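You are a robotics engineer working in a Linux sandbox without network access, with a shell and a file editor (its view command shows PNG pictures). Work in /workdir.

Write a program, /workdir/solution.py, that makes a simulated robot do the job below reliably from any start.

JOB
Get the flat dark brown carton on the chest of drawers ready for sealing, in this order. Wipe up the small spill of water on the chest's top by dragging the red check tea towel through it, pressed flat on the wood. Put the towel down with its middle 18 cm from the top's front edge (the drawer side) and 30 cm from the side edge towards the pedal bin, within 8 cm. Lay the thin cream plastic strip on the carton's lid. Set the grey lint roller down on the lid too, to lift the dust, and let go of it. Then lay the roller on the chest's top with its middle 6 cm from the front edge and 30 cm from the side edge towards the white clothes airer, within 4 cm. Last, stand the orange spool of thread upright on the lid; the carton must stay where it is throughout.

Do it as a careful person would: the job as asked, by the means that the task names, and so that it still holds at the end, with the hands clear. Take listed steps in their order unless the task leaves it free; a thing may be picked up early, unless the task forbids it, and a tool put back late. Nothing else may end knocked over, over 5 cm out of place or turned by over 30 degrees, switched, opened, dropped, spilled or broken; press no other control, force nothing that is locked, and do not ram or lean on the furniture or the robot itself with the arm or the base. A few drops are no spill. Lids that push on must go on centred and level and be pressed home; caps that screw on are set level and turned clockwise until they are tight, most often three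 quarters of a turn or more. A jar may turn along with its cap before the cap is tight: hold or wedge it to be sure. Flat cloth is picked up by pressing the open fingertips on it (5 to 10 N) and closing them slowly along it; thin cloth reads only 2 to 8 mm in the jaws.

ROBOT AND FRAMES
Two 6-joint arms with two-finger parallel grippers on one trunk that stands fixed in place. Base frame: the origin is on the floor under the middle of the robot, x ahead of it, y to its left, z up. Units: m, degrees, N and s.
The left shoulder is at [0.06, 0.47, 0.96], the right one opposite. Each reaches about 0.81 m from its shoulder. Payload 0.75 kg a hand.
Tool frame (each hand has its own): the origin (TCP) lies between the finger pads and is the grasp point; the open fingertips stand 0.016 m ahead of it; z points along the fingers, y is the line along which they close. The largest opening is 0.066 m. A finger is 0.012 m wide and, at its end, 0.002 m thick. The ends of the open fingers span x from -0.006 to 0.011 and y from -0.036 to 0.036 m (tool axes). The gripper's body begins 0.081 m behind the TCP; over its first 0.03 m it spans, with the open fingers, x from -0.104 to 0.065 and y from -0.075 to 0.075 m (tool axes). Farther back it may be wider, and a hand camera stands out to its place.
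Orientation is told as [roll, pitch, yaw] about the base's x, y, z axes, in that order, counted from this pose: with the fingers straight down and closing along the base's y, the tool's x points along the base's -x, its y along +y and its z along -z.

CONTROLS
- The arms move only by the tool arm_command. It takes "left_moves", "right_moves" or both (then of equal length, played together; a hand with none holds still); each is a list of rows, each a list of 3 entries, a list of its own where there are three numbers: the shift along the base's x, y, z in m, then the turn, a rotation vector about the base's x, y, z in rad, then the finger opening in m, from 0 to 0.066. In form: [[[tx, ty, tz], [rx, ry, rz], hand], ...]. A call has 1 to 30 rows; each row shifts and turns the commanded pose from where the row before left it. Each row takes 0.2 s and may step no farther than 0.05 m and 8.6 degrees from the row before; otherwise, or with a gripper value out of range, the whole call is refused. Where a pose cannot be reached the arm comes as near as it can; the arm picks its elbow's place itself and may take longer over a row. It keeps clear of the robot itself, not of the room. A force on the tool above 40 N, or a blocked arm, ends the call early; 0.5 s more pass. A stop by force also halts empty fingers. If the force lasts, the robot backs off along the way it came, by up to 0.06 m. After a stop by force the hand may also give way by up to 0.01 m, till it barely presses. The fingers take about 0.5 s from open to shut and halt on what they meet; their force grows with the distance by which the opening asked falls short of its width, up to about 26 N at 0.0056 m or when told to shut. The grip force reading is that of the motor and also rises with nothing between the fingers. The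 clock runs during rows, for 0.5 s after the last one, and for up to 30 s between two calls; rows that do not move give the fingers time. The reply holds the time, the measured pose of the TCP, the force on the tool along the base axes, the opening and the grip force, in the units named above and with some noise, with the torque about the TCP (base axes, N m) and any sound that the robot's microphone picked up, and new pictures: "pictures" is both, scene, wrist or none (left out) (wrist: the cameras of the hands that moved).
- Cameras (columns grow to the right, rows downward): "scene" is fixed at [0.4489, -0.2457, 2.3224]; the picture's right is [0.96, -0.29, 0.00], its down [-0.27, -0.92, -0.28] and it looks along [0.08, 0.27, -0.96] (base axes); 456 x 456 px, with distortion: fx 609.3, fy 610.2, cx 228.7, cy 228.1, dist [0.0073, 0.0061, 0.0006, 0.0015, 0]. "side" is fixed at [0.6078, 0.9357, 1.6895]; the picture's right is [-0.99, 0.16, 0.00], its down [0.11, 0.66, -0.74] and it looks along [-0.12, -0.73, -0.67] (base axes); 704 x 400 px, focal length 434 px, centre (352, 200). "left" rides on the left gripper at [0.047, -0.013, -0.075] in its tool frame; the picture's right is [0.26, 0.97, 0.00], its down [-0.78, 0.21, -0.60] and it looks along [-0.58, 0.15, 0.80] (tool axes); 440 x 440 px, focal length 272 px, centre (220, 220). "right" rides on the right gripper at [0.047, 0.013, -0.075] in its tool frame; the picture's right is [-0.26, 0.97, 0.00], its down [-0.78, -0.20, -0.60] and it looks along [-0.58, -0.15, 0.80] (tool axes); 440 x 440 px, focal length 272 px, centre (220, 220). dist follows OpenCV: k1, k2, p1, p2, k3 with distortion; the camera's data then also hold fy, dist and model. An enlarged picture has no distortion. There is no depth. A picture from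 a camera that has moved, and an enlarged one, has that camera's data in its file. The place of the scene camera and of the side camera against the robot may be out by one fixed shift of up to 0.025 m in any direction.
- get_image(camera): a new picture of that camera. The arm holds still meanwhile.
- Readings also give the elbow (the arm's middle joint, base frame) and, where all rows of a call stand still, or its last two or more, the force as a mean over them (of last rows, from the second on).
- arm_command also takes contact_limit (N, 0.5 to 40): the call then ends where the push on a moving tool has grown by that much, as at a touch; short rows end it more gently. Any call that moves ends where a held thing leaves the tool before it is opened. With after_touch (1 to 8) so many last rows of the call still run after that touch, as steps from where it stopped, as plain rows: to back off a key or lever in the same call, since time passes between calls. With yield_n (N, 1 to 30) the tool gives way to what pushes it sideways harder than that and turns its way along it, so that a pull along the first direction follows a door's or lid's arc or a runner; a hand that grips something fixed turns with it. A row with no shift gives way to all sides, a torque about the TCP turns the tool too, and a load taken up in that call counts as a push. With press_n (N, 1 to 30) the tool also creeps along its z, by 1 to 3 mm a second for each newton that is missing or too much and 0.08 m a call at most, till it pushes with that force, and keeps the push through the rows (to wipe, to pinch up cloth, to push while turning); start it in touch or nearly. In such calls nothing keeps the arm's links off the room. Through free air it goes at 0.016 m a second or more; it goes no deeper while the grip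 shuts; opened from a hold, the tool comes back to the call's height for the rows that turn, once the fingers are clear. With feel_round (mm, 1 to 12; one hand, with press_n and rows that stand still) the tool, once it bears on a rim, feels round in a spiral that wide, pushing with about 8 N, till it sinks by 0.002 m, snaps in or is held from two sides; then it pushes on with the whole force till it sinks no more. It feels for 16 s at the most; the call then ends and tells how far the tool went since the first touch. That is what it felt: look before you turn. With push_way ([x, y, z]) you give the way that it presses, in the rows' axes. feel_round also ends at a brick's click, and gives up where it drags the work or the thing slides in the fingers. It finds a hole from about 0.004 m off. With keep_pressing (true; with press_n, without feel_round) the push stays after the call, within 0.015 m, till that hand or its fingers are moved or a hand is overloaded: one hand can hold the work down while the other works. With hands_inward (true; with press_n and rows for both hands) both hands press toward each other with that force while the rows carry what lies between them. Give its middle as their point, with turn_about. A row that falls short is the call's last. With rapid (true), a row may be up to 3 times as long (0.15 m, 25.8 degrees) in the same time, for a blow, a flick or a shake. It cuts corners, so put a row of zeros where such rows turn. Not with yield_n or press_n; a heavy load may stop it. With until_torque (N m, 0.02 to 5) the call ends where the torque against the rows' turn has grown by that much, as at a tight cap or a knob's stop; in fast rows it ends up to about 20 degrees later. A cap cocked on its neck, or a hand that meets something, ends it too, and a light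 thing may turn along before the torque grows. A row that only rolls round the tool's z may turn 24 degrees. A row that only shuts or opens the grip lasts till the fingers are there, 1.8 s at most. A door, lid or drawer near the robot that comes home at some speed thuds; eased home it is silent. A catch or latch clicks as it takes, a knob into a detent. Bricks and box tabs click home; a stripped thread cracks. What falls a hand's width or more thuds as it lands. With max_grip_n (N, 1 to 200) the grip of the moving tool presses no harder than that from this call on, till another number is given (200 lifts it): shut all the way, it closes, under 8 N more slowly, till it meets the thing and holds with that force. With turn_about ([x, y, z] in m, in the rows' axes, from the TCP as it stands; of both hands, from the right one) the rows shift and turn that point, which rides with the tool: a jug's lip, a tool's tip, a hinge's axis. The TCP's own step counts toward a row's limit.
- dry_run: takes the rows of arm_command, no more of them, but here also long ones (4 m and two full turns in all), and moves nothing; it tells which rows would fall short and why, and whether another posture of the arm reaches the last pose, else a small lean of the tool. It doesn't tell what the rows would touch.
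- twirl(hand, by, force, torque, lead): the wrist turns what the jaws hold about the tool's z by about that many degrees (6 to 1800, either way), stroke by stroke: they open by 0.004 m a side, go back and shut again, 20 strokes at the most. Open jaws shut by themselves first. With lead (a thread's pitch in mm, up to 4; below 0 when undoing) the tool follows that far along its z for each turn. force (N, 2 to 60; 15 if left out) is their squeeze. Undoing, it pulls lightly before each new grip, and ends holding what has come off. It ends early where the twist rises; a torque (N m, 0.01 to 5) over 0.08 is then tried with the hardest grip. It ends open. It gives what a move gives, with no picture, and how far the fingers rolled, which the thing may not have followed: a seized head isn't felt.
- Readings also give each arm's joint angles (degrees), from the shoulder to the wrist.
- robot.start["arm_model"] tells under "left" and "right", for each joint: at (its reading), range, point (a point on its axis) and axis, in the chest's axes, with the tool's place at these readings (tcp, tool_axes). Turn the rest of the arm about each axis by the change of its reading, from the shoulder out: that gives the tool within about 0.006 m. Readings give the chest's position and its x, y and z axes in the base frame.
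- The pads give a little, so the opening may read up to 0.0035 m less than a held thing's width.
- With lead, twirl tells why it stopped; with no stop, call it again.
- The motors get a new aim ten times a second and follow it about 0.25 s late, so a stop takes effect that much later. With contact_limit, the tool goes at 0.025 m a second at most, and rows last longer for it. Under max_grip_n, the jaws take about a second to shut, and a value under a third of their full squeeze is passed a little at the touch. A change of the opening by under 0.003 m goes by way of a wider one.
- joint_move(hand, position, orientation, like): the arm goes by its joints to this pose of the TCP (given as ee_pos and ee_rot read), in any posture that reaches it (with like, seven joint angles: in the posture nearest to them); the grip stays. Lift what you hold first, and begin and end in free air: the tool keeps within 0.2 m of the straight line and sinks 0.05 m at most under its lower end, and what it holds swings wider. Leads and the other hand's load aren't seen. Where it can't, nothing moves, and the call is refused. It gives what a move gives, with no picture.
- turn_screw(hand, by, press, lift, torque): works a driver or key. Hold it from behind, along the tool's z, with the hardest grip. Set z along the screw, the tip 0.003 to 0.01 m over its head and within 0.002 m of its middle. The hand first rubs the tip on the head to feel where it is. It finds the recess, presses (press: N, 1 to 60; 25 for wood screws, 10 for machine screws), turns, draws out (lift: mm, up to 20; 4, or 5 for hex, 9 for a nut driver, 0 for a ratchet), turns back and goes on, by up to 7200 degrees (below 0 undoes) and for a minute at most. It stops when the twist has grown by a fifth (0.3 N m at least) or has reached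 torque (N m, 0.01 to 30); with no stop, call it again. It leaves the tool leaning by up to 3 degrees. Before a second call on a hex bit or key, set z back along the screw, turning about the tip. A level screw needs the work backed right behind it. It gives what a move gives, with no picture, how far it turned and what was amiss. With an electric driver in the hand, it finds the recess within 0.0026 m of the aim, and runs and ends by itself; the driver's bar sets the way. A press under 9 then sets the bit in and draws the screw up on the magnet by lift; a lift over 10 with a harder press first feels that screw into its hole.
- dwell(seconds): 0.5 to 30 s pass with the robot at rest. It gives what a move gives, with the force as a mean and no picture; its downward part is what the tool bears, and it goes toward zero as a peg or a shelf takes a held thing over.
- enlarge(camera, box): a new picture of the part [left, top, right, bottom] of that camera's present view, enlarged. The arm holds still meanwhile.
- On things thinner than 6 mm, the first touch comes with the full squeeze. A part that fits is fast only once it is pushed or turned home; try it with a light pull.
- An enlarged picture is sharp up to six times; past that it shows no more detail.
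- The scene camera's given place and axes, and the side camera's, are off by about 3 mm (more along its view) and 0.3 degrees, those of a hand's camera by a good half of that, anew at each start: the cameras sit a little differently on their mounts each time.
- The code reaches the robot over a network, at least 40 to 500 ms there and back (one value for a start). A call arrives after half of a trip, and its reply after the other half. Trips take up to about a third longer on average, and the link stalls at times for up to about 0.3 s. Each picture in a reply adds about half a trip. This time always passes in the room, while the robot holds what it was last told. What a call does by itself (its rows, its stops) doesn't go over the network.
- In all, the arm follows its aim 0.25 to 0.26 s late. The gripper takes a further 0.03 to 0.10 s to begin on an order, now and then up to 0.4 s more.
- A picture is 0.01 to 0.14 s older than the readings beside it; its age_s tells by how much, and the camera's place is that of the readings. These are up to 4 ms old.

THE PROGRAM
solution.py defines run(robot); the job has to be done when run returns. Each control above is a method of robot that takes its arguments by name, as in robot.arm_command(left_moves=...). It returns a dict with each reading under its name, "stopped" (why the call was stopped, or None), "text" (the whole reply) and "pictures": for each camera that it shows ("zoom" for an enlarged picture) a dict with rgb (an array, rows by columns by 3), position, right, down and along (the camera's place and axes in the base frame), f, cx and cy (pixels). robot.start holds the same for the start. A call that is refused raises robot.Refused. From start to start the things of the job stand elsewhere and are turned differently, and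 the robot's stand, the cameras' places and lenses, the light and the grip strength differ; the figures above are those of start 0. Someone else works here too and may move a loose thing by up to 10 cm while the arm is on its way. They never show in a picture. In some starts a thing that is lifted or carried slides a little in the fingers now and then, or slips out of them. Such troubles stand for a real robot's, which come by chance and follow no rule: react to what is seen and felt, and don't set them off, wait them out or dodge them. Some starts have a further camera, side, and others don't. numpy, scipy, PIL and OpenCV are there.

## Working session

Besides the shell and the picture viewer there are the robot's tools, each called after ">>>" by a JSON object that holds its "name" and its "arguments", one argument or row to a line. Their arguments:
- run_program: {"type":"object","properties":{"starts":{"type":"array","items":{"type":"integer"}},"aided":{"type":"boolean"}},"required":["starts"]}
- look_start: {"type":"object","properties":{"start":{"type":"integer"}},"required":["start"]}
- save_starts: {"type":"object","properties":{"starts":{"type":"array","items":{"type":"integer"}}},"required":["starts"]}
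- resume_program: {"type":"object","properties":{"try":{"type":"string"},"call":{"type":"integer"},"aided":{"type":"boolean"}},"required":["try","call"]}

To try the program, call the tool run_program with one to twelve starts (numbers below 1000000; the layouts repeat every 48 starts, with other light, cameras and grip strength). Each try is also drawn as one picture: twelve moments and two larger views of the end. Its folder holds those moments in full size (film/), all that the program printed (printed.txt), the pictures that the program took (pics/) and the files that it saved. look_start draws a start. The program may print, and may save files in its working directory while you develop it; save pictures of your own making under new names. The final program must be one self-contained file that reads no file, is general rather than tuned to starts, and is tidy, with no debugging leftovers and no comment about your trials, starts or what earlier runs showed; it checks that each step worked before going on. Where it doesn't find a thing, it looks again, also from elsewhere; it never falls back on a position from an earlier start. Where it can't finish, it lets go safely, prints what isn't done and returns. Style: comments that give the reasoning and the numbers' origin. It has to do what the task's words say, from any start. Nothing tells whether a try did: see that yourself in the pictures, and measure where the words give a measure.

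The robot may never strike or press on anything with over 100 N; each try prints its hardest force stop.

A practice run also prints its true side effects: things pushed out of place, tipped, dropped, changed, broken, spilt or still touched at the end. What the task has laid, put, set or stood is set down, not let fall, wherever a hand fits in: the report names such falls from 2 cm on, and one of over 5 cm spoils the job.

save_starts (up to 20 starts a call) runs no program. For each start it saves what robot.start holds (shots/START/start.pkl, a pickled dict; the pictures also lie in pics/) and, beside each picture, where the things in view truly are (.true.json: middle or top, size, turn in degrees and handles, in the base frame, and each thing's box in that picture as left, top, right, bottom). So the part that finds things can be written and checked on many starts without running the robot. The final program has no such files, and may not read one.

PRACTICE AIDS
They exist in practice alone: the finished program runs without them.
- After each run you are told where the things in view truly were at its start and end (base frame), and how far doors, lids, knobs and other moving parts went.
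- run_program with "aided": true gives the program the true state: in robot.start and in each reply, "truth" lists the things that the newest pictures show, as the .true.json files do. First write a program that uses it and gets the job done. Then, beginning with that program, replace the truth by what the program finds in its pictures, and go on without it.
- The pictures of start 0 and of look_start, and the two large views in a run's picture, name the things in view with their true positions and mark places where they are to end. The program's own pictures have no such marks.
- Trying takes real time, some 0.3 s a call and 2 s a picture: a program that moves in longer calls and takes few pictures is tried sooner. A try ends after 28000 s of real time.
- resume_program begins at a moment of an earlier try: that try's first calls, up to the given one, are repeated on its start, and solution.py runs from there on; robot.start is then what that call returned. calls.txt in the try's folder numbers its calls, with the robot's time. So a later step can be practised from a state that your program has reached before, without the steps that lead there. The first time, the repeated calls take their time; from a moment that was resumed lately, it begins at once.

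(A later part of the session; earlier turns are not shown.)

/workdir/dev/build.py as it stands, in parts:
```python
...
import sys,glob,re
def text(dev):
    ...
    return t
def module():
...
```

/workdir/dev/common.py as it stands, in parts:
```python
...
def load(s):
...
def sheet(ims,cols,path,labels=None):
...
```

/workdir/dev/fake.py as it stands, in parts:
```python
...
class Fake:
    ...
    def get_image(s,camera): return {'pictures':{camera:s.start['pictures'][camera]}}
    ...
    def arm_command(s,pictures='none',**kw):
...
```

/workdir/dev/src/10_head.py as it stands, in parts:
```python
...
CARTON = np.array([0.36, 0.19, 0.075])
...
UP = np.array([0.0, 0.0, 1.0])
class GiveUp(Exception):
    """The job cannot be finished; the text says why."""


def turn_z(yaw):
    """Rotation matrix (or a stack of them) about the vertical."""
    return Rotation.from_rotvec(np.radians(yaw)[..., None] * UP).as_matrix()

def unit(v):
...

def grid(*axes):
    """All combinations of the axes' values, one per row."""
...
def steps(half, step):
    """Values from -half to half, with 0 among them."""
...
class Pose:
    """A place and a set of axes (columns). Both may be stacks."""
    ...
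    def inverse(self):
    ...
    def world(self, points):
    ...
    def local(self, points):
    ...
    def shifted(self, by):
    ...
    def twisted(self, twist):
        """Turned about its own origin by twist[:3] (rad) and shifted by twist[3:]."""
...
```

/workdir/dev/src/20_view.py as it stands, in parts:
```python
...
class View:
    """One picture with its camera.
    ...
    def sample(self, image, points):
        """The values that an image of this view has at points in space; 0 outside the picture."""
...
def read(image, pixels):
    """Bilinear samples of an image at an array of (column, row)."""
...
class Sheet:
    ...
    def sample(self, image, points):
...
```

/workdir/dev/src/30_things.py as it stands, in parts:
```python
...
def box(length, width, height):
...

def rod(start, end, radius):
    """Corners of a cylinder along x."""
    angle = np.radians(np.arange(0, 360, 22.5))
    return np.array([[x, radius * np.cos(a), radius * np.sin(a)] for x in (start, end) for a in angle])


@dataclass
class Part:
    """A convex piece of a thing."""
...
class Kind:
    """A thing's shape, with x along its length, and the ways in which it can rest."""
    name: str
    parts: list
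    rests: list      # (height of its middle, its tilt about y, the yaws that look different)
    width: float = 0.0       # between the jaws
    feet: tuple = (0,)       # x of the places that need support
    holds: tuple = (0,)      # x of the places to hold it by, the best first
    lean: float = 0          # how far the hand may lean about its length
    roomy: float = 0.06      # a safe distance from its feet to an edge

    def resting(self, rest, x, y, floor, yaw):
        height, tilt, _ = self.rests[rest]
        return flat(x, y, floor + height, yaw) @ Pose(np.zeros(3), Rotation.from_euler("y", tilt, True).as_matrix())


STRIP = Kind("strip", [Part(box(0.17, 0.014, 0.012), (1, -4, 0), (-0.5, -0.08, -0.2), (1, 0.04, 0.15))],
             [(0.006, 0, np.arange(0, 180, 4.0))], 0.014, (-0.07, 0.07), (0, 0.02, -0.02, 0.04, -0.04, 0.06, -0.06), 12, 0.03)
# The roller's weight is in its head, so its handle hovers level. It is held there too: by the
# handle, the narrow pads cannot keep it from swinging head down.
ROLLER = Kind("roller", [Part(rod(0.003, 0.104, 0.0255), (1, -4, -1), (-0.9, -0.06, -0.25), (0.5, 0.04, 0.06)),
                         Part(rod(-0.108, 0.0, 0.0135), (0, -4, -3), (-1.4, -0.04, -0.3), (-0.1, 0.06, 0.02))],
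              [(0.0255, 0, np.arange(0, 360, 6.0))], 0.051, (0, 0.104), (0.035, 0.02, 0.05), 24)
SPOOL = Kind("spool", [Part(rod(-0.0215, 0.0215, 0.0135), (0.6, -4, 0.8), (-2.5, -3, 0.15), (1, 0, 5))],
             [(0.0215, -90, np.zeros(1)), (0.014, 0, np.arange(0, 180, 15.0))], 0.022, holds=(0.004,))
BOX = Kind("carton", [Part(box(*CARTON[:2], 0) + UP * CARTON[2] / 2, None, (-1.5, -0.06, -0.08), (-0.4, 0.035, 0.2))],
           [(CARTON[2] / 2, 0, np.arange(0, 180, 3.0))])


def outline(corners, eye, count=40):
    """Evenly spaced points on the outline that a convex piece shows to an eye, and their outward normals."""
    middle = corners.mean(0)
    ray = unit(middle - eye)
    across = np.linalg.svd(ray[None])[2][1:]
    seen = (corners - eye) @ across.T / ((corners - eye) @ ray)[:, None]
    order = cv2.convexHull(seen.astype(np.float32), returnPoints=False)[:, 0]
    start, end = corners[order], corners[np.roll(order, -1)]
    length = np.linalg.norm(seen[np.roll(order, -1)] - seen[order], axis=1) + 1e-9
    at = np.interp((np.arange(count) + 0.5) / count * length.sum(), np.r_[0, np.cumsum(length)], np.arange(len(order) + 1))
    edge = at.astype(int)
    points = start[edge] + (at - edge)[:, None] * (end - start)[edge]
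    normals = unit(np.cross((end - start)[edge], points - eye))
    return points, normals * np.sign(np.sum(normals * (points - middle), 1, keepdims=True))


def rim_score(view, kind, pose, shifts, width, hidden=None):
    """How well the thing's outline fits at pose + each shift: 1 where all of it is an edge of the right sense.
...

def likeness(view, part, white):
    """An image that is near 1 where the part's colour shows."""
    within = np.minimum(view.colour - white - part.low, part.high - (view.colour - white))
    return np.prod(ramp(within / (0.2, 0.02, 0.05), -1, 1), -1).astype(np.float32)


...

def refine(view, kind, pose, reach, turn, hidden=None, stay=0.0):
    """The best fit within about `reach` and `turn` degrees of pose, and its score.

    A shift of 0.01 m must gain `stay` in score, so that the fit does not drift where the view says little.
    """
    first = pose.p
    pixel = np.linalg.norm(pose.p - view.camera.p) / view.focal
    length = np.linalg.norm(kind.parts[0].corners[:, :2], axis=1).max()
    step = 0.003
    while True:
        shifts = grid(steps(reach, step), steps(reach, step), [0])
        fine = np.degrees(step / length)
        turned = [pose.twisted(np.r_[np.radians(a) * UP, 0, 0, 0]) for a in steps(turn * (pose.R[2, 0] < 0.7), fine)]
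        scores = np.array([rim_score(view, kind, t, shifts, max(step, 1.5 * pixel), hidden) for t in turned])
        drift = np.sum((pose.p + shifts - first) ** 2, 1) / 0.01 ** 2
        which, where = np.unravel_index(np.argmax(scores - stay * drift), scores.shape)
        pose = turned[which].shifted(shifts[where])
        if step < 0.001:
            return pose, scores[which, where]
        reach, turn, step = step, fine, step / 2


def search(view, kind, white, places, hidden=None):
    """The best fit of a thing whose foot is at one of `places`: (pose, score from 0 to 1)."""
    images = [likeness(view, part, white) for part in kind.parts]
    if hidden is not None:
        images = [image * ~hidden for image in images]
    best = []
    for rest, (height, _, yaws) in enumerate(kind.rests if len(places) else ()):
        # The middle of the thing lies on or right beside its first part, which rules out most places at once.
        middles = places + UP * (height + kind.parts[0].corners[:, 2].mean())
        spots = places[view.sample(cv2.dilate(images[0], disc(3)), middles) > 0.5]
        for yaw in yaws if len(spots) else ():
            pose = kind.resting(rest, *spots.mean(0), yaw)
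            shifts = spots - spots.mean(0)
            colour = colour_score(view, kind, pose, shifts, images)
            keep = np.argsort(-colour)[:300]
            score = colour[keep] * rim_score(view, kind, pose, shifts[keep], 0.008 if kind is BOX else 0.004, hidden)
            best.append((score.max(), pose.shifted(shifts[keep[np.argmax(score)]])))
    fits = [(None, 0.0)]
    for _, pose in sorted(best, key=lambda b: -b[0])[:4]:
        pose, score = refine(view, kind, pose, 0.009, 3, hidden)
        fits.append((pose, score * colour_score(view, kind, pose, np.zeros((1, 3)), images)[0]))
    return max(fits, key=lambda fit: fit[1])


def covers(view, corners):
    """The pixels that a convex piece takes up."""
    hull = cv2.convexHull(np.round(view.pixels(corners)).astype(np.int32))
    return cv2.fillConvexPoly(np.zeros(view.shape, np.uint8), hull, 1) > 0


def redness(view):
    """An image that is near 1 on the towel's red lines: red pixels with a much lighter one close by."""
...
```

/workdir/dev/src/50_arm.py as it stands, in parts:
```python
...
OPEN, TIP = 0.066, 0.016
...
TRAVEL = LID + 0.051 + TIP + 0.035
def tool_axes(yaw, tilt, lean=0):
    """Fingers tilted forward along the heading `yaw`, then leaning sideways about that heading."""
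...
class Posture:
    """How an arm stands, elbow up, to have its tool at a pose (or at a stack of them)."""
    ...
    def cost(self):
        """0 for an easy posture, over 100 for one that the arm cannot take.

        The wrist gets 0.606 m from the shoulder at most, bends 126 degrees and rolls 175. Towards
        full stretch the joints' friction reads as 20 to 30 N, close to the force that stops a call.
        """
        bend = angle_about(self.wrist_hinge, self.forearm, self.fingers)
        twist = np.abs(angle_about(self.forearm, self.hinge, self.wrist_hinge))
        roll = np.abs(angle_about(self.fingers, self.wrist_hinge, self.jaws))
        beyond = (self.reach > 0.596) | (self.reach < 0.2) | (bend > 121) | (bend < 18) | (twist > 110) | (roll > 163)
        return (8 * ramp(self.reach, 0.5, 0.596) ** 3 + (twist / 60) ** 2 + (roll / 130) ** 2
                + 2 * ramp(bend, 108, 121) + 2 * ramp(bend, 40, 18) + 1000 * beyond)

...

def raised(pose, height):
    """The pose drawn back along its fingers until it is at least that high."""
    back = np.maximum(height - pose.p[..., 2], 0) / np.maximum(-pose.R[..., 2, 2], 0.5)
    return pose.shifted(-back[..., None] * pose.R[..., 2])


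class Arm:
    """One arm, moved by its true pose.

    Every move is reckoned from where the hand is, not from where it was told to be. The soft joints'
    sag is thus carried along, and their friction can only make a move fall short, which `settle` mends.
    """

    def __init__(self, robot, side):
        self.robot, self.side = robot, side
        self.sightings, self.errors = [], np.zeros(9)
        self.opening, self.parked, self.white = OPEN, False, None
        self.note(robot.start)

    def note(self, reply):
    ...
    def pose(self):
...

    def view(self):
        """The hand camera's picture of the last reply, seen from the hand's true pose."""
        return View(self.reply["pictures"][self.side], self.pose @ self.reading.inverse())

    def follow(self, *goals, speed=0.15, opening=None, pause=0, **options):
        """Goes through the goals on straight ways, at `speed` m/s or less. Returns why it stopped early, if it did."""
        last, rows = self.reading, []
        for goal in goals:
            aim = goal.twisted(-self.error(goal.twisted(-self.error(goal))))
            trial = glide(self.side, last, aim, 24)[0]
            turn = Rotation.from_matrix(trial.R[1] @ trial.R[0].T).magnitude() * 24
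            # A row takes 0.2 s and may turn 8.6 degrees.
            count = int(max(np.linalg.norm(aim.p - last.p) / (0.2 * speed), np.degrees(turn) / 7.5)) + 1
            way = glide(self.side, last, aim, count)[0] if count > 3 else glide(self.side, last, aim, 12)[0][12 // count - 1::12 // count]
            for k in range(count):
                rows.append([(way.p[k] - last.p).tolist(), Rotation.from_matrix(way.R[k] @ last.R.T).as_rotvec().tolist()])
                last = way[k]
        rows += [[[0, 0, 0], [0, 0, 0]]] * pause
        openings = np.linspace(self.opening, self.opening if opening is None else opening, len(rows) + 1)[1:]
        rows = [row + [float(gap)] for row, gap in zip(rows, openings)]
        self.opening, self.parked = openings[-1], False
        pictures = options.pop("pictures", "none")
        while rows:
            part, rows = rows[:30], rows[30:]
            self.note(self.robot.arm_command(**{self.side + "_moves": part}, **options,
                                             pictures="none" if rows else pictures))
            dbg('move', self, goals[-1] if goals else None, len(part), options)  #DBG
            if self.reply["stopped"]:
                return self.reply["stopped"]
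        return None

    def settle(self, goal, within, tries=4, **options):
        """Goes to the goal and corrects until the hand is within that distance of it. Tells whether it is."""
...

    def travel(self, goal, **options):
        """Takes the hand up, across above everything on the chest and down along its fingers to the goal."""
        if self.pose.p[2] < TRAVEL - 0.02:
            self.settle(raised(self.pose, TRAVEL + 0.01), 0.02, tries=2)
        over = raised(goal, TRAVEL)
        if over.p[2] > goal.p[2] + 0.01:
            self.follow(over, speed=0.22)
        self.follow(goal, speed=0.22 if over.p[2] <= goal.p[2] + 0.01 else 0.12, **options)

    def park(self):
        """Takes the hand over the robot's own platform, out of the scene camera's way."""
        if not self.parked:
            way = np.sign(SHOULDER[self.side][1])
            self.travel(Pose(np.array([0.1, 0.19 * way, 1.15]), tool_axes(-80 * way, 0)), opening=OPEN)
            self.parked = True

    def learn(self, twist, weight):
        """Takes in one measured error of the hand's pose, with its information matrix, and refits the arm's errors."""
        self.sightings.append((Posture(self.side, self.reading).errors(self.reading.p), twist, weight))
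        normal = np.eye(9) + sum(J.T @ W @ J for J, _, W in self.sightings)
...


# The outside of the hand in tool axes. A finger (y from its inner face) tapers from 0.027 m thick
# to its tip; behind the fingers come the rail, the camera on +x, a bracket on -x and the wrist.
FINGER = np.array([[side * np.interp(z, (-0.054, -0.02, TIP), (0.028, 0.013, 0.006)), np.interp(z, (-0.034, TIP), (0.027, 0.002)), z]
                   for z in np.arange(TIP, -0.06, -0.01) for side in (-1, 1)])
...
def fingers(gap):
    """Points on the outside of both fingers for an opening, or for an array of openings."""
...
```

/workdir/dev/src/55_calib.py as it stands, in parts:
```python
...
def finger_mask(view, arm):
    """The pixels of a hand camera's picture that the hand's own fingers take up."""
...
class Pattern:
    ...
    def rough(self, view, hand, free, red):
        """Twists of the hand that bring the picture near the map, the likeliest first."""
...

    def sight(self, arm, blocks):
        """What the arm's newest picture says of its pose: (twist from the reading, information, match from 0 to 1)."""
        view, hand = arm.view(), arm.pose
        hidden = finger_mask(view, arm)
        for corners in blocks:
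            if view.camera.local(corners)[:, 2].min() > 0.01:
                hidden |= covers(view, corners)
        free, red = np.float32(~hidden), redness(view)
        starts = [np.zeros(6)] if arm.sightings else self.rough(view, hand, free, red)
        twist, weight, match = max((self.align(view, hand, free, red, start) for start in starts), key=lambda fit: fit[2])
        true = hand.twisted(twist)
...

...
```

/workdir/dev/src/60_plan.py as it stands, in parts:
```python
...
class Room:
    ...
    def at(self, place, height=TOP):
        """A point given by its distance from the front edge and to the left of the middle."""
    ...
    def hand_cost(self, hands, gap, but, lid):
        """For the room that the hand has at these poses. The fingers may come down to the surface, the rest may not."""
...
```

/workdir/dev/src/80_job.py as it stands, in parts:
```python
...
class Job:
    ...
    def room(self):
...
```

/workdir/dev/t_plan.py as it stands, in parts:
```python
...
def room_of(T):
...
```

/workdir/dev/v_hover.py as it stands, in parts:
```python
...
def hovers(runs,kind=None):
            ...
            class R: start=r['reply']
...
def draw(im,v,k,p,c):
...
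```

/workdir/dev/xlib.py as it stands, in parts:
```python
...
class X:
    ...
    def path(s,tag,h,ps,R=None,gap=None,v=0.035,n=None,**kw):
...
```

```bash
cd /workdir/runs; for r in 008_start0 008_start3 011_start1 011_start2 011_start9 011_start10 011_start6; do echo == $r; grep -e "survey" -e " drag " -e "pinch" -e " left " $r/log.txt | sed -e 's/carton err.*| roller/roller/' -e 's/| spool.*//' | head -9 | cut -c1-200; done
```

```text
== 008_start0
  6   6.0 survey towel [280 107] true [282 102 1]y t roller [19 286 26]y-91.0 t0 
  6   6.0 drag left [174 -38]y-30t25r0.52 [60 16]y-53t10r0.46 [60 36]y-55t10r0.45 [60 -14]y-50t15r0.46 [60 21]y-53t10r0.46 [154 12]y-38t20r0.50
  8  17.4   sight left [-0.9 -1.7 -0.2] [4 -14 1] 0.94 True
  9  22.3   sight left [-0.7 -1.5 -0.1] [4 -13 6] 0.84 True
 10  24.8   sight left [-0.8 -1.6 -0.3] [5 -13 2] 0.95 True
 16  44.3   pinch 0.0032
 31  64.8 survey towel [252 125] true [247 114 1]y t roller [19 286 26]y-91.0 t0 
 31  64.8 left 2.975677e-07 0.0 0.0
 31  64.8 drag left [136 126]y-20t15r0.45 [104 126]y-20t10r0.44
== 008_start3
  6   5.8 survey towel [280 108] true [282 102 1]y t roller [52 274 26]y-81.0 t0 
  6   5.8 drag right [186 -62]y-10t15r0.45 [61 21]y-37t0r0.43 [61 41]y-39t0r0.44 [61 -9]y-34t0r0.41 [61 26]y-37t0r0.43 [166 -12]y-18t15r0.46
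 16  44.9     mv r 12 [189 -65 16]  F [-6, -3, -1] g 0.0041 r0.450 7  STOP stopped in row 11 (right hand): the held thing left the tool; the commanded pose is now the measured one
 16  44.9   pinch 0.0041
 31  65.6 survey towel [231 126] true [220 95 5]y t roller [52 274 26]y-81.0 t0 
 31  65.6 left 0.021256447 0.0 0.0
 58 110.4 survey towel [232 127] true [220 95 5]y t roller [52 274 26]y-81.0 t0 
 82 152.8 survey towel [232 125] true [221 94 5]y t roller [247 -208 26]y-136.0 t0 
109 192.4 survey towel [233 125] true [221 94 5]y t roller [207 -350 101]y-131.0 t0 
== 011_start1
  6   5.8 survey towel [282 102] true [282 102 1]y t roller [78 249 26]y-91.0 t0 
  6   5.8 drag left [172 -44]y-40t35r0.52 [57 13]y-63t15r0.48 [57 33]y-65t15r0.47 [57 -17]y-60t20r0.48 [57 18]y-64t15r0.48 [152 6]y-48t25r0.51
  8  15.4   sight left [ 1.5 -0.9  1.3] [-9 13 0] 0.90 True
  9  20.1   sight left [ 0.7 -0.5  1.1] [-9 13 1] 0.80 True
 10  22.4   sight left [ 1.3 -0.9  1.4] [-9 12 -1] 0.92 True
 16  42.7   pinch 0.0034
 31  63.1 survey towel [230 115] true [215 95 4]y t roller [78 249 26]y-92.0 t0 
 31  63.1 left 0.0 0.0 0.0
 61 129.0 survey towel [230 116] true [215 95 4]y t roller [78 249 26]y-92.0 t0 
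== 011_start2
  6   5.7 survey towel [280 101] true [282 102 1]y t roller [77 268 26]y-88.0 t0 
  6   5.7 drag left [180 -62]y-30t40r0.53 [58 16]y-56t15r0.48 [58 36]y-58t15r0.47 [58 -14]y-53t20r0.48 [58 21]y-57t15r0.47 [160 -12]y-38t30r0.51
  8  13.7   sight left [-0.5 -1.1 -3.8] [-18 5 5] 0.93 True
  9  18.6   sight left [ 0.9 -1.5 -3.5] [-19 7 8] 0.82 True
 10  20.9   sight left [ 0.  -1.2 -3.9] [-19 5 5] 0.93 True
 16  37.0   pinch 0.0024
 31  56.5 survey towel [238 126] true [231 109 3]y t roller [77 268 26]y-88.0 t0 
 31  56.5 left 5.92199e-14 0.0 0.0
 31  56.5 drag left [130 118]y-60t15r0.48 [112 117]y-60t10r0.48
== 011_start9
  6   6.0 survey towel [282 103] true [282 102 1]y t roller [61 190 26]y-102.0 t0 
  6   6.0 drag left [184 -66]y-40t30r0.51 [59 15]y-67t10r0.45 [59 35]y-69t5r0.46 [59 -15]y-64t15r0.45 [59 20]y-67t10r0.45 [164 -16]y-48t25r0.49
  8  17.7   sight left [-0.1 -1.8 -3.4] [8 12 2] 0.92 True
  9  22.6   sight left [ 1.3 -1.9 -3.1] [7 12 6] 0.80 True
 10  25.4   sight left [ 0.5 -1.8 -3.6] [8 12 3] 0.93 True
 17  48.9   pinch 0.0028
 32  70.3 survey towel [250 126] true [244 113 2]y t roller [62 199 26]y-112.0 t0 
 32  70.3 left 0.0 0.0 0.0
 32  70.3 drag left [130 122]y-20t15r0.45 [100 121]y-20t0r0.47
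== 011_start10
  6   5.9 survey towel [281 106] true [282 102 1]y t roller [33 302 26]y89.0 t0 
  6   5.9 drag left [174 -36]y-10t25r0.50 [59 13]y-32t10r0.44 [59 33]y-34t10r0.44 [59 -17]y-29t10r0.45 [59 18]y-33t10r0.44 [154 14]y-18t20r0.49
  8  16.8   sight left [ 5.2 -2.4  1.2] [9 -13 1] 0.96 True
  9  21.4   sight left [ 4.6 -0.8  2.3] [8 -8 2] 0.86 True
 10  24.0   sight left [ 5.2 -1.7  1. ] [9 -13 1] 0.96 True
 16  39.7   pinch 0.0021
 32  59.1 survey towel [230 135] true [227 120 2]y t roller [33 302 26]y89.0 t0 
 32  59.1 left 0.0 0.0 0.0
 32  59.1 plan strip left  c9 g54 x77 t50 l8 r0.38/0.53 >[253 -243 81] y135
== 011_start6
  6   6.1 survey towel [280 107] true [282 102 1]y t roller [36 214 26]y101.0 t0 
  6   6.1 drag left [172 -32]y-30t45r0.55 [58 15]y-52t25r0.51 [58 35]y-54t25r0.50 [58 -15]y-48t30r0.51 [58 20]y-52t25r0.51 [152 18]y-39t40r0.53
  8  16.6   sight left [-2.  -1.3  0.1] [18 8 2] 0.87 True
  9  21.7   sight left [-2.1 -1.2 -0.3] [18 8 8] 0.82 True
 10  24.0   sight left [-1.8 -1.2 -0.1] [19 9 5] 0.86 True
 16  40.2   pinch 0.0026
 31  60.6 survey towel [249 131] true [243 120 1]y t roller [36 214 26]y101.0 t0 
 31  60.6 left 3.2718494e-06 0.0 0.0
 31  60.6 drag left [164 114]y-20t25r0.55 [135 108]y-20t25r0.53
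```

View /workdir/runs/011_start9/film.png

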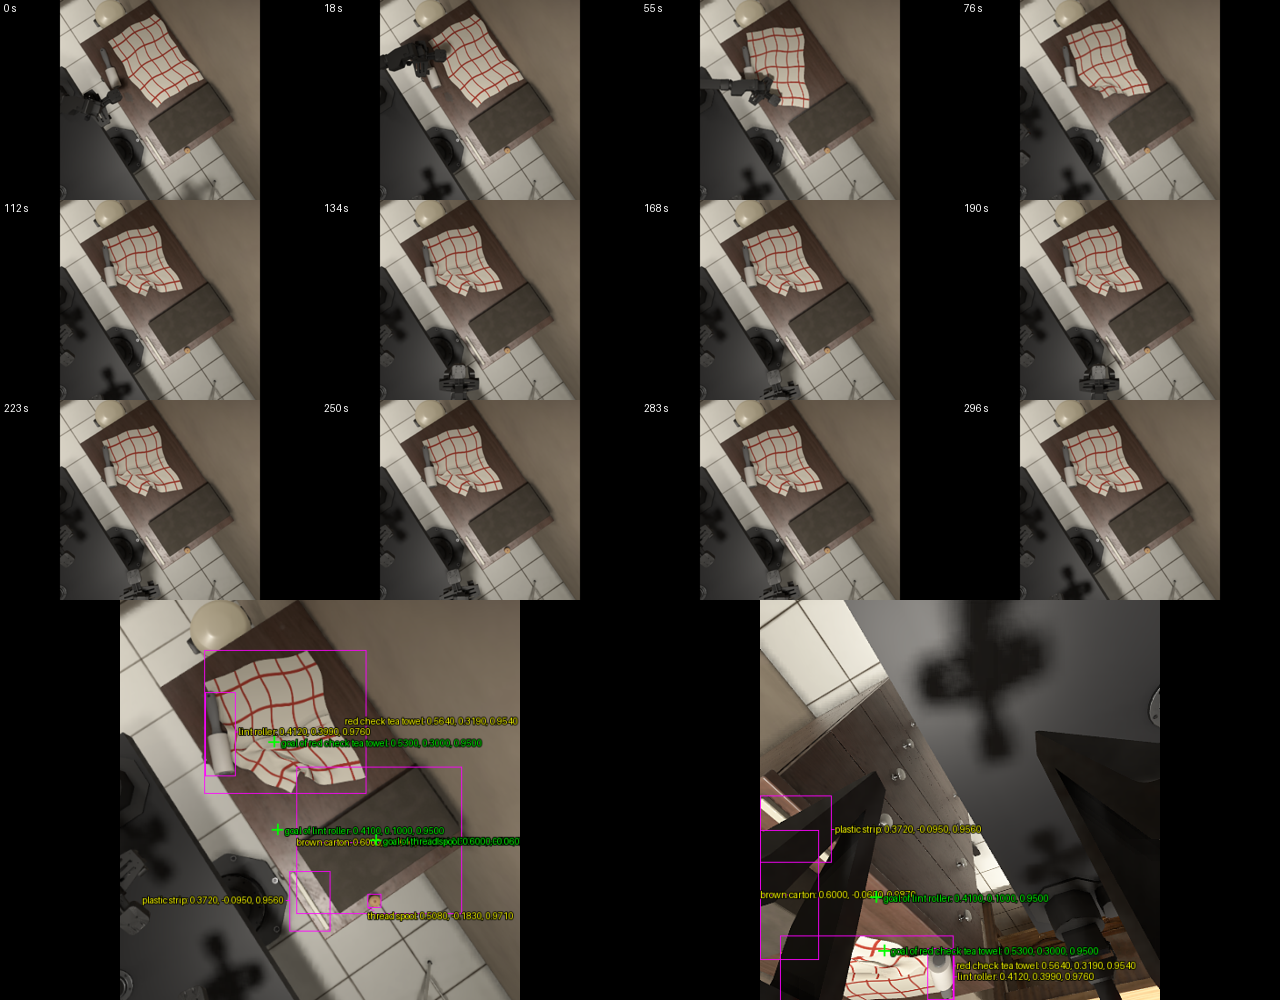

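```bash
cd /workdir/dev; python - <<'EOF'
import re
f='src/30_things.py'; t=open(f).read()
a=t.index('def rod('); b=t.index('@dataclass\nclass Part')
t=t[:a]+'''def turned(*rings):
    """Corners of a round piece along x, from rings of (x, radius)."""
    angle = np.radians(np.arange(0, 360, 15))
    return np.array([[x, radius * np.cos(a), radius * np.sin(a)] for x, radius in rings for a in angle])


def rod(start, end, radius):
    return turned((start, radius), (end, radius))


'''+t[b:]
t=t.replace('''    roomy: float = 0.06      # a safe distance from its feet to an edge
''','''    roomy: float = 0.06      # a safe distance from its feet to an edge
    sharp: float = 0.0       # the edge_score from which a hand's camera is sure of it
    details: tuple = ()      # convex pieces that show in a close view, where they differ from the parts
''')
a=t.index('STRIP = Kind('); b=t.index('def outline(')
t=t[:a]+'''STRIP = Kind("strip", [Part(box(0.17, 0.014, 0.012), (1, -4, 0), (-0.5, -0.08, -0.2), (1, 0.04, 0.15))],
             rests=[(0.006, 0, np.arange(0, 180, 4.0))], width=0.014, feet=(-0.07, 0.07),
             holds=(0, 0.02, -0.02, 0.04, -0.04, 0.06, -0.06), lean=12, roomy=0.03, sharp=0.75)
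# The roller's weight is in its head, so its handle hovers level. It is held there too: by the
# handle, the narrow pads cannot keep it from swinging head down.
HANDLE = turned((-0.113, 0.005), (-0.108, 0.0105), (-0.099, 0.0138), (-0.066, 0.0152), (0.005, 0.0102))
ROLLER = Kind("roller", [Part(rod(0.005, 0.105, 0.0258), (1, -4, -1), (-0.9, -0.06, -0.25), (0.5, 0.04, 0.06)),
                         Part(HANDLE, (0, -4, -3), (-1.4, -0.04, -0.3), (-0.1, 0.06, 0.02))],
              rests=[(0.0255, 0, np.arange(0, 360, 6.0))], width=0.051, feet=(0, 0.104),
              holds=(0.035, 0.02, 0.05, 0.06), lean=24, sharp=0.6)
SPOOL = Kind("spool", [Part(rod(-0.0215, 0.0215, 0.014), (0.6, -4, 0.8), (-2.5, -3, 0.15), (1, 0, 5))],
             rests=[(0.0215, -90, np.zeros(1)), (0.014, 0, np.arange(0, 180, 15.0))], width=0.022, holds=(0.004,),
             sharp=0.6, details=(rod(0.019, 0.0215, 0.0142), rod(-0.019, 0.019, 0.0127), rod(-0.0215, -0.019, 0.0142)))
BOX = Kind("carton", [Part(box(*CARTON[:2], 0) + UP * CARTON[2] / 2, None, (-1.5, -0.06, -0.08), (-0.4, 0.035, 0.2))],
           rests=[(CARTON[2] / 2, 0, np.arange(0, 180, 3.0))])


'''+t[b:]
t=t.replace('''def likeness(''','''def edge_score(view, kind, pose, shifts, width, hidden=None):
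    """Like rim_score, but for close views, where light and background can give an edge either sense.

    What counts is that the colour changes more across the outline than right beside it.
    """
    total = seen = count = 0
    free = np.float32(np.ones(view.shape) if hidden is None else ~hidden)
    nearer = np.zeros(view.shape, bool)
    pieces = [pose.world(corners) for corners in kind.details or [part.corners for part in kind.parts]]
    for corners in sorted(pieces, key=lambda piece: np.linalg.norm(piece.mean(0) - view.camera.p)):
        points, normals = outline(corners, view.camera.p, 60)
        shows = view.sample(nearer, points) < 0.5
        nearer = nearer | covers(view, corners)
        pixels = np.array([view.pixels(shifts[:, None] + points + side * width * normals) for side in (-3, -1, 1, 3)])
        inner, across, outer = np.linalg.norm(np.diff(read(view.colour, pixels) * (1, 3, 2), axis=0), axis=-1)
        valid = shows & np.all(read(free, pixels) > 0.99, 0)
        total = total + np.sum(np.tanh(np.maximum(across - np.minimum(inner, outer), 0) / 0.25) * valid, 1)
        seen, count = seen + valid.sum(1), count + shows.sum()
    return total / np.maximum(seen, count / 2)


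def likeness(''')
t=t.replace('def refine(view, kind, pose, reach, turn, hidden=None, stay=0.0):','def refine(view, kind, pose, reach, turn, hidden=None, score=rim_score, stay=0.0):')
t=t.replace('''        turned = [pose.twisted(np.r_[np.radians(a) * UP, 0, 0, 0]) for a in steps(turn * (pose.R[2, 0] < 0.7), fine)]
        scores = np.array([rim_score(view, kind, t, shifts, max(step, 1.5 * pixel), hidden) for t in turned])''','''        poses = [pose.twisted(np.r_[np.radians(a) * UP, 0, 0, 0]) for a in steps(turn * (pose.R[2, 0] < 0.7), fine)]
        scores = np.array([score(view, kind, each, shifts, max(step, 1.5 * pixel), hidden) for each in poses])''').replace('pose = turned[which]','pose = poses[which]')
open(f,'w').write(t)
EOF
cat > t_edge.py <<'EOF'
from v_hover import *
import time
H=list(hovers(sys.argv[1:] or '008_start0 008_start3 010_start3 011_start1 011_start10 011_start2 011_start6 011_start9'.split()))
rng=np.random.default_rng(0); ims=[];L=[]
for run,n,T,r,arm,k,old in H:
    v=arm.view(); fm=S.finger_mask(v,arm); t=time.time()
    tr=np.array(T[N[k.name]]['centre'])+r['shift']
    new,sc=S.refine(v,k,old,0.009,3,fm,S.edge_score,0.04); t=time.time()-t
    neg=[]
    for i in range(16):
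        a=rng.uniform(0,6.28); d=rng.uniform(0.03,0.1); sh=np.array([np.cos(a),np.sin(a),0])*d
        if k is not S.SPOOL and abs(sh@old.R[:,1])<0.02: continue
        neg.append(S.refine(v,k,old.shifted(sh),0.009,3,fm,S.edge_score,0.04)[1])
    print(run,n,k.name,f'{sc:.2f} neg',np.sort(neg)[::-1][:3].round(2),'moved',((new.p-old.p)@old.R*1000).round()[:2],'err',((new.p-tr)@old.R*1000).round()[:2],f'{t:.2f}s')
    im=r['reply']['pictures'][arm.side]['rgb'].copy(); draw(im,v,k,old,(255,0,0)); draw(im,v,k,new,(0,255,0)); ims.append(im[:300]); L.append(f'{run[4:]} {n} {sc:.2f}')
sheet(ims,4,f'../v/t.png',L)
EOF
python t_edge.py
```

```text
008_start0 50 strip 0.99 neg [0.77 0.62 0.59] moved [-2.  3.] err [0. 4.] 0.05s
008_start0 78 roller 0.78 neg [0.51 0.51 0.47] moved [0. 1.] err [ 1. -1.] 0.16s
008_start3 33 strip 0.97 neg [0.69 0.61 0.56] moved [ 6. -0.] err [ 6. -1.] 0.05s
008_start3 60 roller 0.93 neg [0.42 0.38 0.37] moved [-10.  -1.] err [2. 2.] 0.15s
008_start3 84 roller 0.89 neg [0.36 0.31 0.3 ] moved [-1.  1.] err [ 1. -1.] 0.12s
008_start3 110 roller 0.81 neg [0.38 0.34 0.34] moved [1. 2.] err [ 1. -1.] 0.12s
008_start3 138 spool 0.86 neg [0.51 0.45 0.44] moved [ 0. -3.] err [0. 2.] 0.03s
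010_start3 12 roller 0.92 neg [0.68 0.66 0.48] moved [-2. -0.] err [-0.  1.] 0.11s
010_start3 38 roller 0.89 neg [0.45 0.44 0.43] moved [3. 4.] err [5. 2.] 0.12s
011_start1 37 strip 0.95 neg [0.46 0.38 0.34] moved [ 5. -6.] err [ 1. -0.] 0.05s
011_start1 63 roller 0.63 neg [0.46 0.45 0.43] moved [1. 3.] err [ 4. -1.] 0.13s
011_start10 34 strip 0.93 neg [0.66 0.66 0.53] moved [-8. -5.] err [-10.  -5.] 0.06s
011_start10 60 roller 0.79 neg [0.47 0.44 0.43] moved [8. 5.] err [6. 5.] 0.13s
011_start10 88 roller 0.50 neg [0.32 0.31 0.3 ] moved [6. 3.] err [12.  5.] 0.09s
011_start6 55 strip 0.93 neg [0.55 0.55 0.54] moved [7. 1.] err [7. 5.] 0.05s
011_start6 84 roller 0.65 neg [0.57 0.49 0.45] moved [-4. -4.] err [ 3. -2.] 0.11s
011_start6 109 roller 0.54 neg [0.51 0.45 0.44] moved [-7. -6.] err [ 2. -3.] 0.14s
011_start6 134 roller 0.55 neg [0.46 0.38 0.38] moved [-5. -4.] err [ 3. -2.] 0.12s
```

```bash
cd /workdir/dev; cat > /tmp/p.py <<'EOF'
import re
t=open('t_edge.py').read()
t=t.replace("H=list(","""def refine3(view, kind, pose, reach, turn, hidden=None, score=None, stay=0.0):
    first = pose.p
    pixel = np.linalg.norm(pose.p - view.camera.p) / view.focal
    length = np.linalg.norm(kind.parts[0].corners[:, :2], axis=1).max()
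    step = 0.003
    while True:
        shifts = S.grid(S.steps(reach, step), S.steps(reach, step), S.steps(step,step))
        fine = np.degrees(step / length)
        poses = [pose.twisted(np.r_[np.radians(a) * S.UP, 0, 0, 0]) for a in S.steps(turn * (pose.R[2, 0] < 0.7), fine)]
        scores = np.array([score(view, kind, each, shifts, max(step, 1.5 * pixel), hidden) for each in poses])
        drift = np.sum(((pose.p + shifts - first)*(1,1,3)) ** 2, 1) / 0.01 ** 2
        which, where = np.unravel_index(np.argmax(scores - stay * drift), scores.shape)
        pose = poses[which].shifted(shifts[where])
        if step < 0.001:
            return pose, scores[which, where]
        reach, turn, step = step, fine, step / 2
S.refine=refine3
H=list(""").replace(".round()[:2]",".round()")
exec(t)
EOF
python /tmp/p.py 2>&1 | tail -20 || true; cp /tmp/p.py t_edge3.py; python t_edge3.py
```

```text
Traceback (most recent call last):
  File "/tmp/p.py", line 21, in <module>
    exec(t)
    ~~~~^^^
  File "<string>", line 1, in <module>
ModuleNotFoundError: No module named 'v_hover'
008_start0 50 strip 0.99 neg [0.83 0.62 0.6 ] moved [-2.  3.  0.] err [0. 4. 0.] 0.09s
008_start0 78 roller 0.81 neg [0.55 0.52 0.47] moved [-1.  1.  1.] err [-0. -1.  0.] 0.20s
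008_start3 33 strip 0.97 neg [0.7  0.63 0.56] moved [ 6. -0.  1.] err [ 6. -1.  1.] 0.08s
008_start3 60 roller 0.93 neg [0.44 0.42 0.4 ] moved [-8. -1.  1.] err [3. 1. 0.] 0.23s
008_start3 84 roller 0.96 neg [0.36 0.33 0.3 ] moved [0. 0. 2.] err [ 2. -2.  2.] 0.20s
008_start3 110 roller 0.87 neg [0.38 0.35 0.34] moved [0. 1. 2.] err [ 1. -1.  2.] 0.21s
008_start3 138 spool 0.86 neg [0.51 0.46 0.46] moved [-1. -3. -2.] err [-0.  2. -3.] 0.06s
010_start3 12 roller 0.95 neg [0.72 0.69 0.48] moved [-0. -1.  1.] err [2. 1. 1.] 0.22s
010_start3 38 roller 0.92 neg [0.45 0.44 0.43] moved [4. 3. 2.] err [5. 1. 2.] 0.16s
011_start1 37 strip 0.95 neg [0.45 0.38 0.34] moved [ 5. -5.  1.] err [1. 0. 1.] 0.10s
011_start1 63 roller 0.76 neg [0.53 0.48 0.47] moved [-2.  2.  2.] err [ 1. -2.  2.] 0.18s
011_start10 34 strip 0.96 neg [0.66 0.66 0.55] moved [-6. -4.  1.] err [-9. -4.  1.] 0.08s
011_start10 60 roller 0.80 neg [0.45 0.43 0.41] moved [7. 5. 1.] err [5. 5. 0.] 0.23s
011_start10 88 roller 0.68 neg [0.34 0.31 0.31] moved [2. 2. 4.] err [8. 4. 3.] 0.22s
011_start6 55 strip 0.96 neg [0.58 0.56 0.55] moved [4. 2. 3.] err [4. 5. 3.] 0.08s
011_start6 84 roller 0.67 neg [0.57 0.48 0.46] moved [-4. -4.  1.] err [ 3. -2.  0.] 0.29s
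011_start6 109 roller 0.55 neg [0.48 0.47 0.45] moved [-6. -5.  2.] err [ 3. -3. -0.] 0.21s
011_start6 134 roller 0.62 neg [0.46 0.4  0.39] moved [-5. -4.  2.] err [ 3. -2.  2.] 0.26s
```

```bash
cd /workdir/dev; cat > /tmp/a.py <<'EOF'
import sys; sys.path.insert(0,'/workdir/dev')
from t_plan import *
d,T=load(7); r=room_of(T)
for side in ('left','right'):
  for place in [(0.175,-0.06),(0.175,-0.04),(0.175,0.0),(0.06,0.015),(0.06,-0.015),(0.06,0.035)]:
    yaw,tilt=S.grid(np.arange(-180,180,10),np.arange(0,60,5)).T
    hands=S.Pose(np.tile(r.at(place),(len(yaw),1)),S.tool_axes(yaw,tilt)); hands=hands.shifted((S.TOP-hands.world(S.fingers(0.0))[...,2].min(-1))[:,None]*S.UP)
    a=S.Posture(side,hands).cost(); b=0.4*S.Posture(side,S.raised(hands,S.TRAVEL)).cost(); c=r.hand_cost(hands,0.066,None,False)
    tot=np.maximum(a,b)+c; k=np.argmin(tot); ok=tot<300
    print(side,place,'best',yaw[k],tilt[k],a[k].round(1),b[k].round(1),c[k].round(1),'ok yaws',sorted(set(yaw[ok])),'posture only',sorted(set(yaw[a<300])))
EOF
python /tmp/a.py | sed 's/np.int64(\([-0-9]*\))/\1/g'
```

```text
left (0.175, -0.06) best -40 45 4.9 0.0 0.0 ok yaws [-70, -60, -50, -40, -30, -20] posture only [-80, -70, -60, -50, -40, -30, -20, -10]
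left (0.175, -0.04) best -40 45 3.0 0.0 0.0 ok yaws [-80, -70, -60, -50, -40, -30, -20, -10] posture only [-80, -70, -60, -50, -40, -30, -20, -10, 0]
left (0.175, 0.0) best -40 45 1.3 0.0 0.0 ok yaws [-80, -70, -60, -50, -40, -30, -20, -10, 0, 10] posture only [-90, -80, -70, -60, -50, -40, -30, -20, -10, 0, 10]
left (0.06, 0.015) best -40 30 0.0 0.0 0.1 ok yaws [-100, -90, -80, -70, -60, -50, -40, -30, -20, -10, 0, 10] posture only [-130, -120, -110, -100, -90, -80, -70, -60, -50, -40, -30, -20, -10, 0, 10, 20, 30, 40]
left (0.06, -0.015) best -50 35 0.0 0.0 0.0 ok yaws [-100, -90, -80, -70, -60, -50, -40, -30, -20, -10, 0, 10] posture only [-120, -110, -100, -90, -80, -70, -60, -50, -40, -30, -20, -10, 0, 10, 20, 30]
left (0.06, 0.035) best -50 20 0.1 0.7 0.0 ok yaws [-100, -90, -80, -70, -60, -50, -40, -30, -20, -10, 0, 10, 20] posture only [-180, -170, -160, -150, -140, -130, -120, -110, -100, -90, -80, -70, -60, -50, -40, -30, -20, -10, 0, 10, 20, 30, 40, 50, 60, 70, 80, 90, 100, 110, 160, 170]
right (0.175, -0.06) best 10 50 5.5 0.4 2.1 ok yaws [10, 20] posture only [0, 10, 20, 30, 40, 50, 60, 70, 80]
right (0.175, -0.04) best 30 50 3.8 0.1 2.1 ok yaws [20, 30, 40, 50] posture only [10, 20, 30, 40, 50, 60, 70, 80]
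right (0.175, 0.0) best 50 50 7.6 0.0 2.1 ok yaws [40, 50] posture only [30, 40, 50, 60]
right (0.06, 0.015) best 50 45 1.4 0.0 0.0 ok yaws [10, 20, 30, 40, 50, 60, 70, 80, 90, 100] posture only [10, 20, 30, 40, 50, 60, 70, 80, 90, 100]
right (0.06, -0.015) best 50 40 0.6 0.0 0.0 ok yaws [0, 10, 20, 30, 40, 50, 60, 70, 80, 90, 100] posture only [0, 10, 20, 30, 40, 50, 60, 70, 80, 90, 100, 110]
right (0.06, 0.035) best 50 45 2.4 0.0 0.0 ok yaws [10, 20, 30, 40, 50, 60, 70, 80, 90] posture only [10, 20, 30, 40, 50, 60, 70, 80, 90, 100]
```

```bash
cd /workdir/dev; cut -c1-260 ../runs/011_start7/log.txt | head -20; cat ../runs/011_start7/printed.txt | head -5
```

```text
  1   2.9     mv l 11  e[2 -1 1] 1.5d F [3, -12, 10] g 0.0657 r0.485    
  2   5.8     mv r 11  e[3 3 -2] 1.3d F [2, 14, 10] g 0.0658 r0.484    
  4   5.8   find roller 0.38 err[-0 8 -1] -1deg tilt0
  5   5.8   find spool 0.54 err[1 4 0] tilt0
  6   5.8   find strip 0.41 err[-0 -1 0] 1deg tilt0
  6   5.8 survey towel [281 106] true [282 102 1]y t carton err[3 5 0] 0deg tilt0 [250 -260 37]y180.0 t0 | strip [11 -200 6]y-85.0 t0 | roller [34 221 26]y100.0 t0 | spool [31 -319 21]y-102.0 t0 real32
  6   5.8 spill [0.06142387 0.00817284] 0.05858036 243
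  6   5.8 end real33 cpu7
Stopped: no hand can drag the towel there. Not done: wipe up the spill; put the towel in its place; lay the strip on the lid; set the roller on the lid; lay the roller in its place; stand the spool on the lid.
```

```bash
cd /workdir/dev; python - <<'EOF'
from common import *
d,T=load(0); print(list(T))
seen={}
for s in range(36):
    d,T=load(s); O=np.array(T['chest of drawers top']['top'])-[0.223,0,0]
    for n,t in T.items():
        if 'airer' in n or 'bin' in n:
            c=np.array(t.get('centre',t.get('top')))-O*[1,1,0]
            if s%4==0: print(s,n,c.round(2),t.get('size'),t.get('yaw'),t.get('foot_top_z'))
EOF
```

```text
['red check tea towel', 'chest of drawers top', 'plastic strip', 'brown carton', 'lint roller', 'thread spool', 'top chest drawer']
```

```bash
cd /workdir/dev; python - <<'EOF'
f='src/10_head.py'; t=open(f).read()
t=t.replace('''    """The job cannot be finished; the text says why."""
''','''    """The job cannot be finished; the text says why."""


class Hitch(GiveUp):
    """This attempt cannot go on, but another one may succeed after a new look at the room."""
''')
open(f,'w').write(t)

f='src/30_things.py'; t=open(f).read()
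a=t.index('def refine('); b=t.index('def search(')
t=t[:a]+'''def refine(view, kind, pose, reach, turn, hidden=None, score=rim_score, by_hand=False):
    """The best fit within about `reach` and `turn` degrees of pose, and its score.

    A hand's camera is near enough for an error of its own height to show, so there the height may
    vary too. It also sees things end on, so a shift must pay for itself, or the fit would drift.
    """
    first = pose.p
    pixel = np.linalg.norm(pose.p - view.camera.p) / view.focal
    length = np.linalg.norm(kind.parts[0].corners[:, :2], axis=1).max()
    step = 0.003
    while True:
        shifts = grid(steps(reach, step), steps(reach, step), steps(step * by_hand, step))
        fine = np.degrees(step / length)
        poses = [pose.twisted(np.r_[np.radians(a) * UP, 0, 0, 0]) for a in steps(turn * (pose.R[2, 0] < 0.7), fine)]
        scores = np.array([score(view, kind, each, shifts, max(step, 1.5 * pixel), hidden) for each in poses])
        drift = np.sum(((pose.p + shifts - first) / (0.05, 0.05, 0.016)) ** 2, 1)
        which, where = np.unravel_index(np.argmax(scores - by_hand * drift), scores.shape)
        pose = poses[which].shifted(shifts[where])
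        if step < 0.001:
            return pose, scores[which, where]
        reach, turn, step = step, fine, step / 2


'''+t[b:]
t=t.replace('roomy=0.03, sharp=0.75','roomy=0.03, sharp=0.8').replace('sharp=0.6, details','sharp=0.65, details')
open(f,'w').write(t)

f='src/50_arm.py'; t=open(f).read()
t=t.replace('(bend < 18)','(bend < 15)')
a=t.index('def raised('); b=t.index('class Arm:')
t=t[:a]+'''def away(hand):
    """The way along which a hand comes and goes: along its fingers, but no flatter than 45 degrees."""
    back, jaws = -hand.R[..., 2], hand.R[..., 1]
    steepest = unit(UP - jaws * jaws[..., 2:])
    rise = np.sum(back * steepest, -1, keepdims=True)
    return unit(back + np.maximum(np.sqrt(np.maximum(1 - rise ** 2, 0)) - rise, 0) * steepest)


def raised(hand, height):
    """The hand drawn away until it is at least that high."""
    way = away(hand)
    return hand.shifted(np.maximum(height - hand.p[..., 2], 0)[..., None] * way / way[..., 2:])


'''+t[b:]
t=t.replace('''        self.sightings, self.errors = [], np.zeros(9)
        self.opening, self.parked, self.white = OPEN, False, None
''','''        self.errors = np.zeros(9)
        self.white = None        # the towel's white in this hand's camera, known once the arm is calibrated
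        self.opening, self.parked = OPEN, False
''')
t=t.replace('''    def view(self):
        """The hand camera's picture of the last reply, seen from the hand's true pose."""
        return View(self.reply["pictures"][self.side], self.pose @ self.reading.inverse())
''','''    def look(self):
        """A new picture from the hand's camera, seen from the hand's true pose."""
        return View(self.robot.get_image(camera=self.side)["pictures"][self.side], self.pose @ self.reading.inverse())
''')
t=t.replace('''        pictures = options.pop("pictures", "none")
''','').replace('''            self.note(self.robot.arm_command(**{self.side + "_moves": part}, **options,
                                             pictures="none" if rows else pictures))''','''            self.note(self.robot.arm_command(**{self.side + "_moves": part}, **options))''')
a=t.index('    def travel('); b=t.index('    def park(')
t=t[:a]+'''    def reach(self, goal, **options):
        """A move through free air. Friction alone can stop a call, so the arm has three tries to get near the goal."""
        if not self.settle(goal, 0.025, 3, **options):
            raise Hitch(f"the {self.side} arm is held up")

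    def travel(self, goal, **options):
        """Takes the hand up, across above everything on the chest and down to the goal."""
        if self.pose.p[2] < TRAVEL - 0.02:
            self.reach(raised(self.pose, TRAVEL + 0.01))
        self.reach(raised(goal, TRAVEL), speed=0.22, **options)
        if goal.p[2] < TRAVEL:
            self.reach(goal, speed=0.12)

'''+t[b:]
a=t.index('\n    def learn('); b=t.index('\n\n# The outside of the hand')
t=t[:a]+t[b:]
open(f,'w').write(t)

f='src/55_calib.py'; t=open(f).read()
t=t.replace('''    def sight(self, arm, blocks):
        """What the arm's newest picture says of its pose: (twist from the reading, information, match from 0 to 1)."""
        view, hand = arm.view(), arm.pose
        hidden = finger_mask(view, arm)
        for corners in blocks:
            if view.camera.local(corners)[:, 2].min() > 0.01:
                hidden |= covers(view, corners)
        free, red = np.float32(~hidden), redness(view)
        starts = [np.zeros(6)] if arm.sightings else self.rough(view, hand, free, red)
''','''    def sight(self, arm, view, hidden):
        """What a picture from the hand says of its pose: (twist from the reading, information, match from 0 to 1)."""
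        hand, free, red = arm.pose, np.float32(~hidden), redness(view)
        starts = [np.zeros(6)] + ([] if arm.white is not None else list(self.rough(view, hand, free, red)))
''')
open(f,'w').write(t)

f='src/30_things.py'; t=open(f).read()
t=t.replace('''    """The pixels that a convex piece takes up."""
    hull = cv2.convexHull(np.round(view.pixels(corners)).astype(np.int32))
''','''    """The pixels that a convex piece takes up; none if it reaches behind the camera."""
    if view.camera.local(corners)[:, 2].min() < 0.005:
        return np.zeros(view.shape, bool)
    hull = cv2.convexHull(np.round(view.pixels(corners)).astype(np.int32))
''')
open(f,'w').write(t)
EOF
python - <<'EOF'
import sys; sys.path.insert(0,'/workdir/dev')
import build, numpy as np; S=build.module()
# are all finger-mask corners in front of the hand camera?
cam=np.array([0.047,-0.013,-0.075]); along=np.array([-0.58,0.15,0.80])
for gap in (0.066,0.03,0.0):
    f=S.FINGER+(0,gap/2,0); f=np.vstack([f,f*(1,0,1)+(0,gap/2,0),S.grid((-0.03,),(gap/2,0.07),(-0.08,))])
    print(gap,[((g-cam)@along).min().round(4) for g in (f,f*(1,-1,1))])
EOF
```

```text
0.066 [np.float64(0.0347), np.float64(0.0208)]
0.03 [np.float64(0.032), np.float64(0.0235)]
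0.0 [np.float64(0.0298), np.float64(0.0257)]
```

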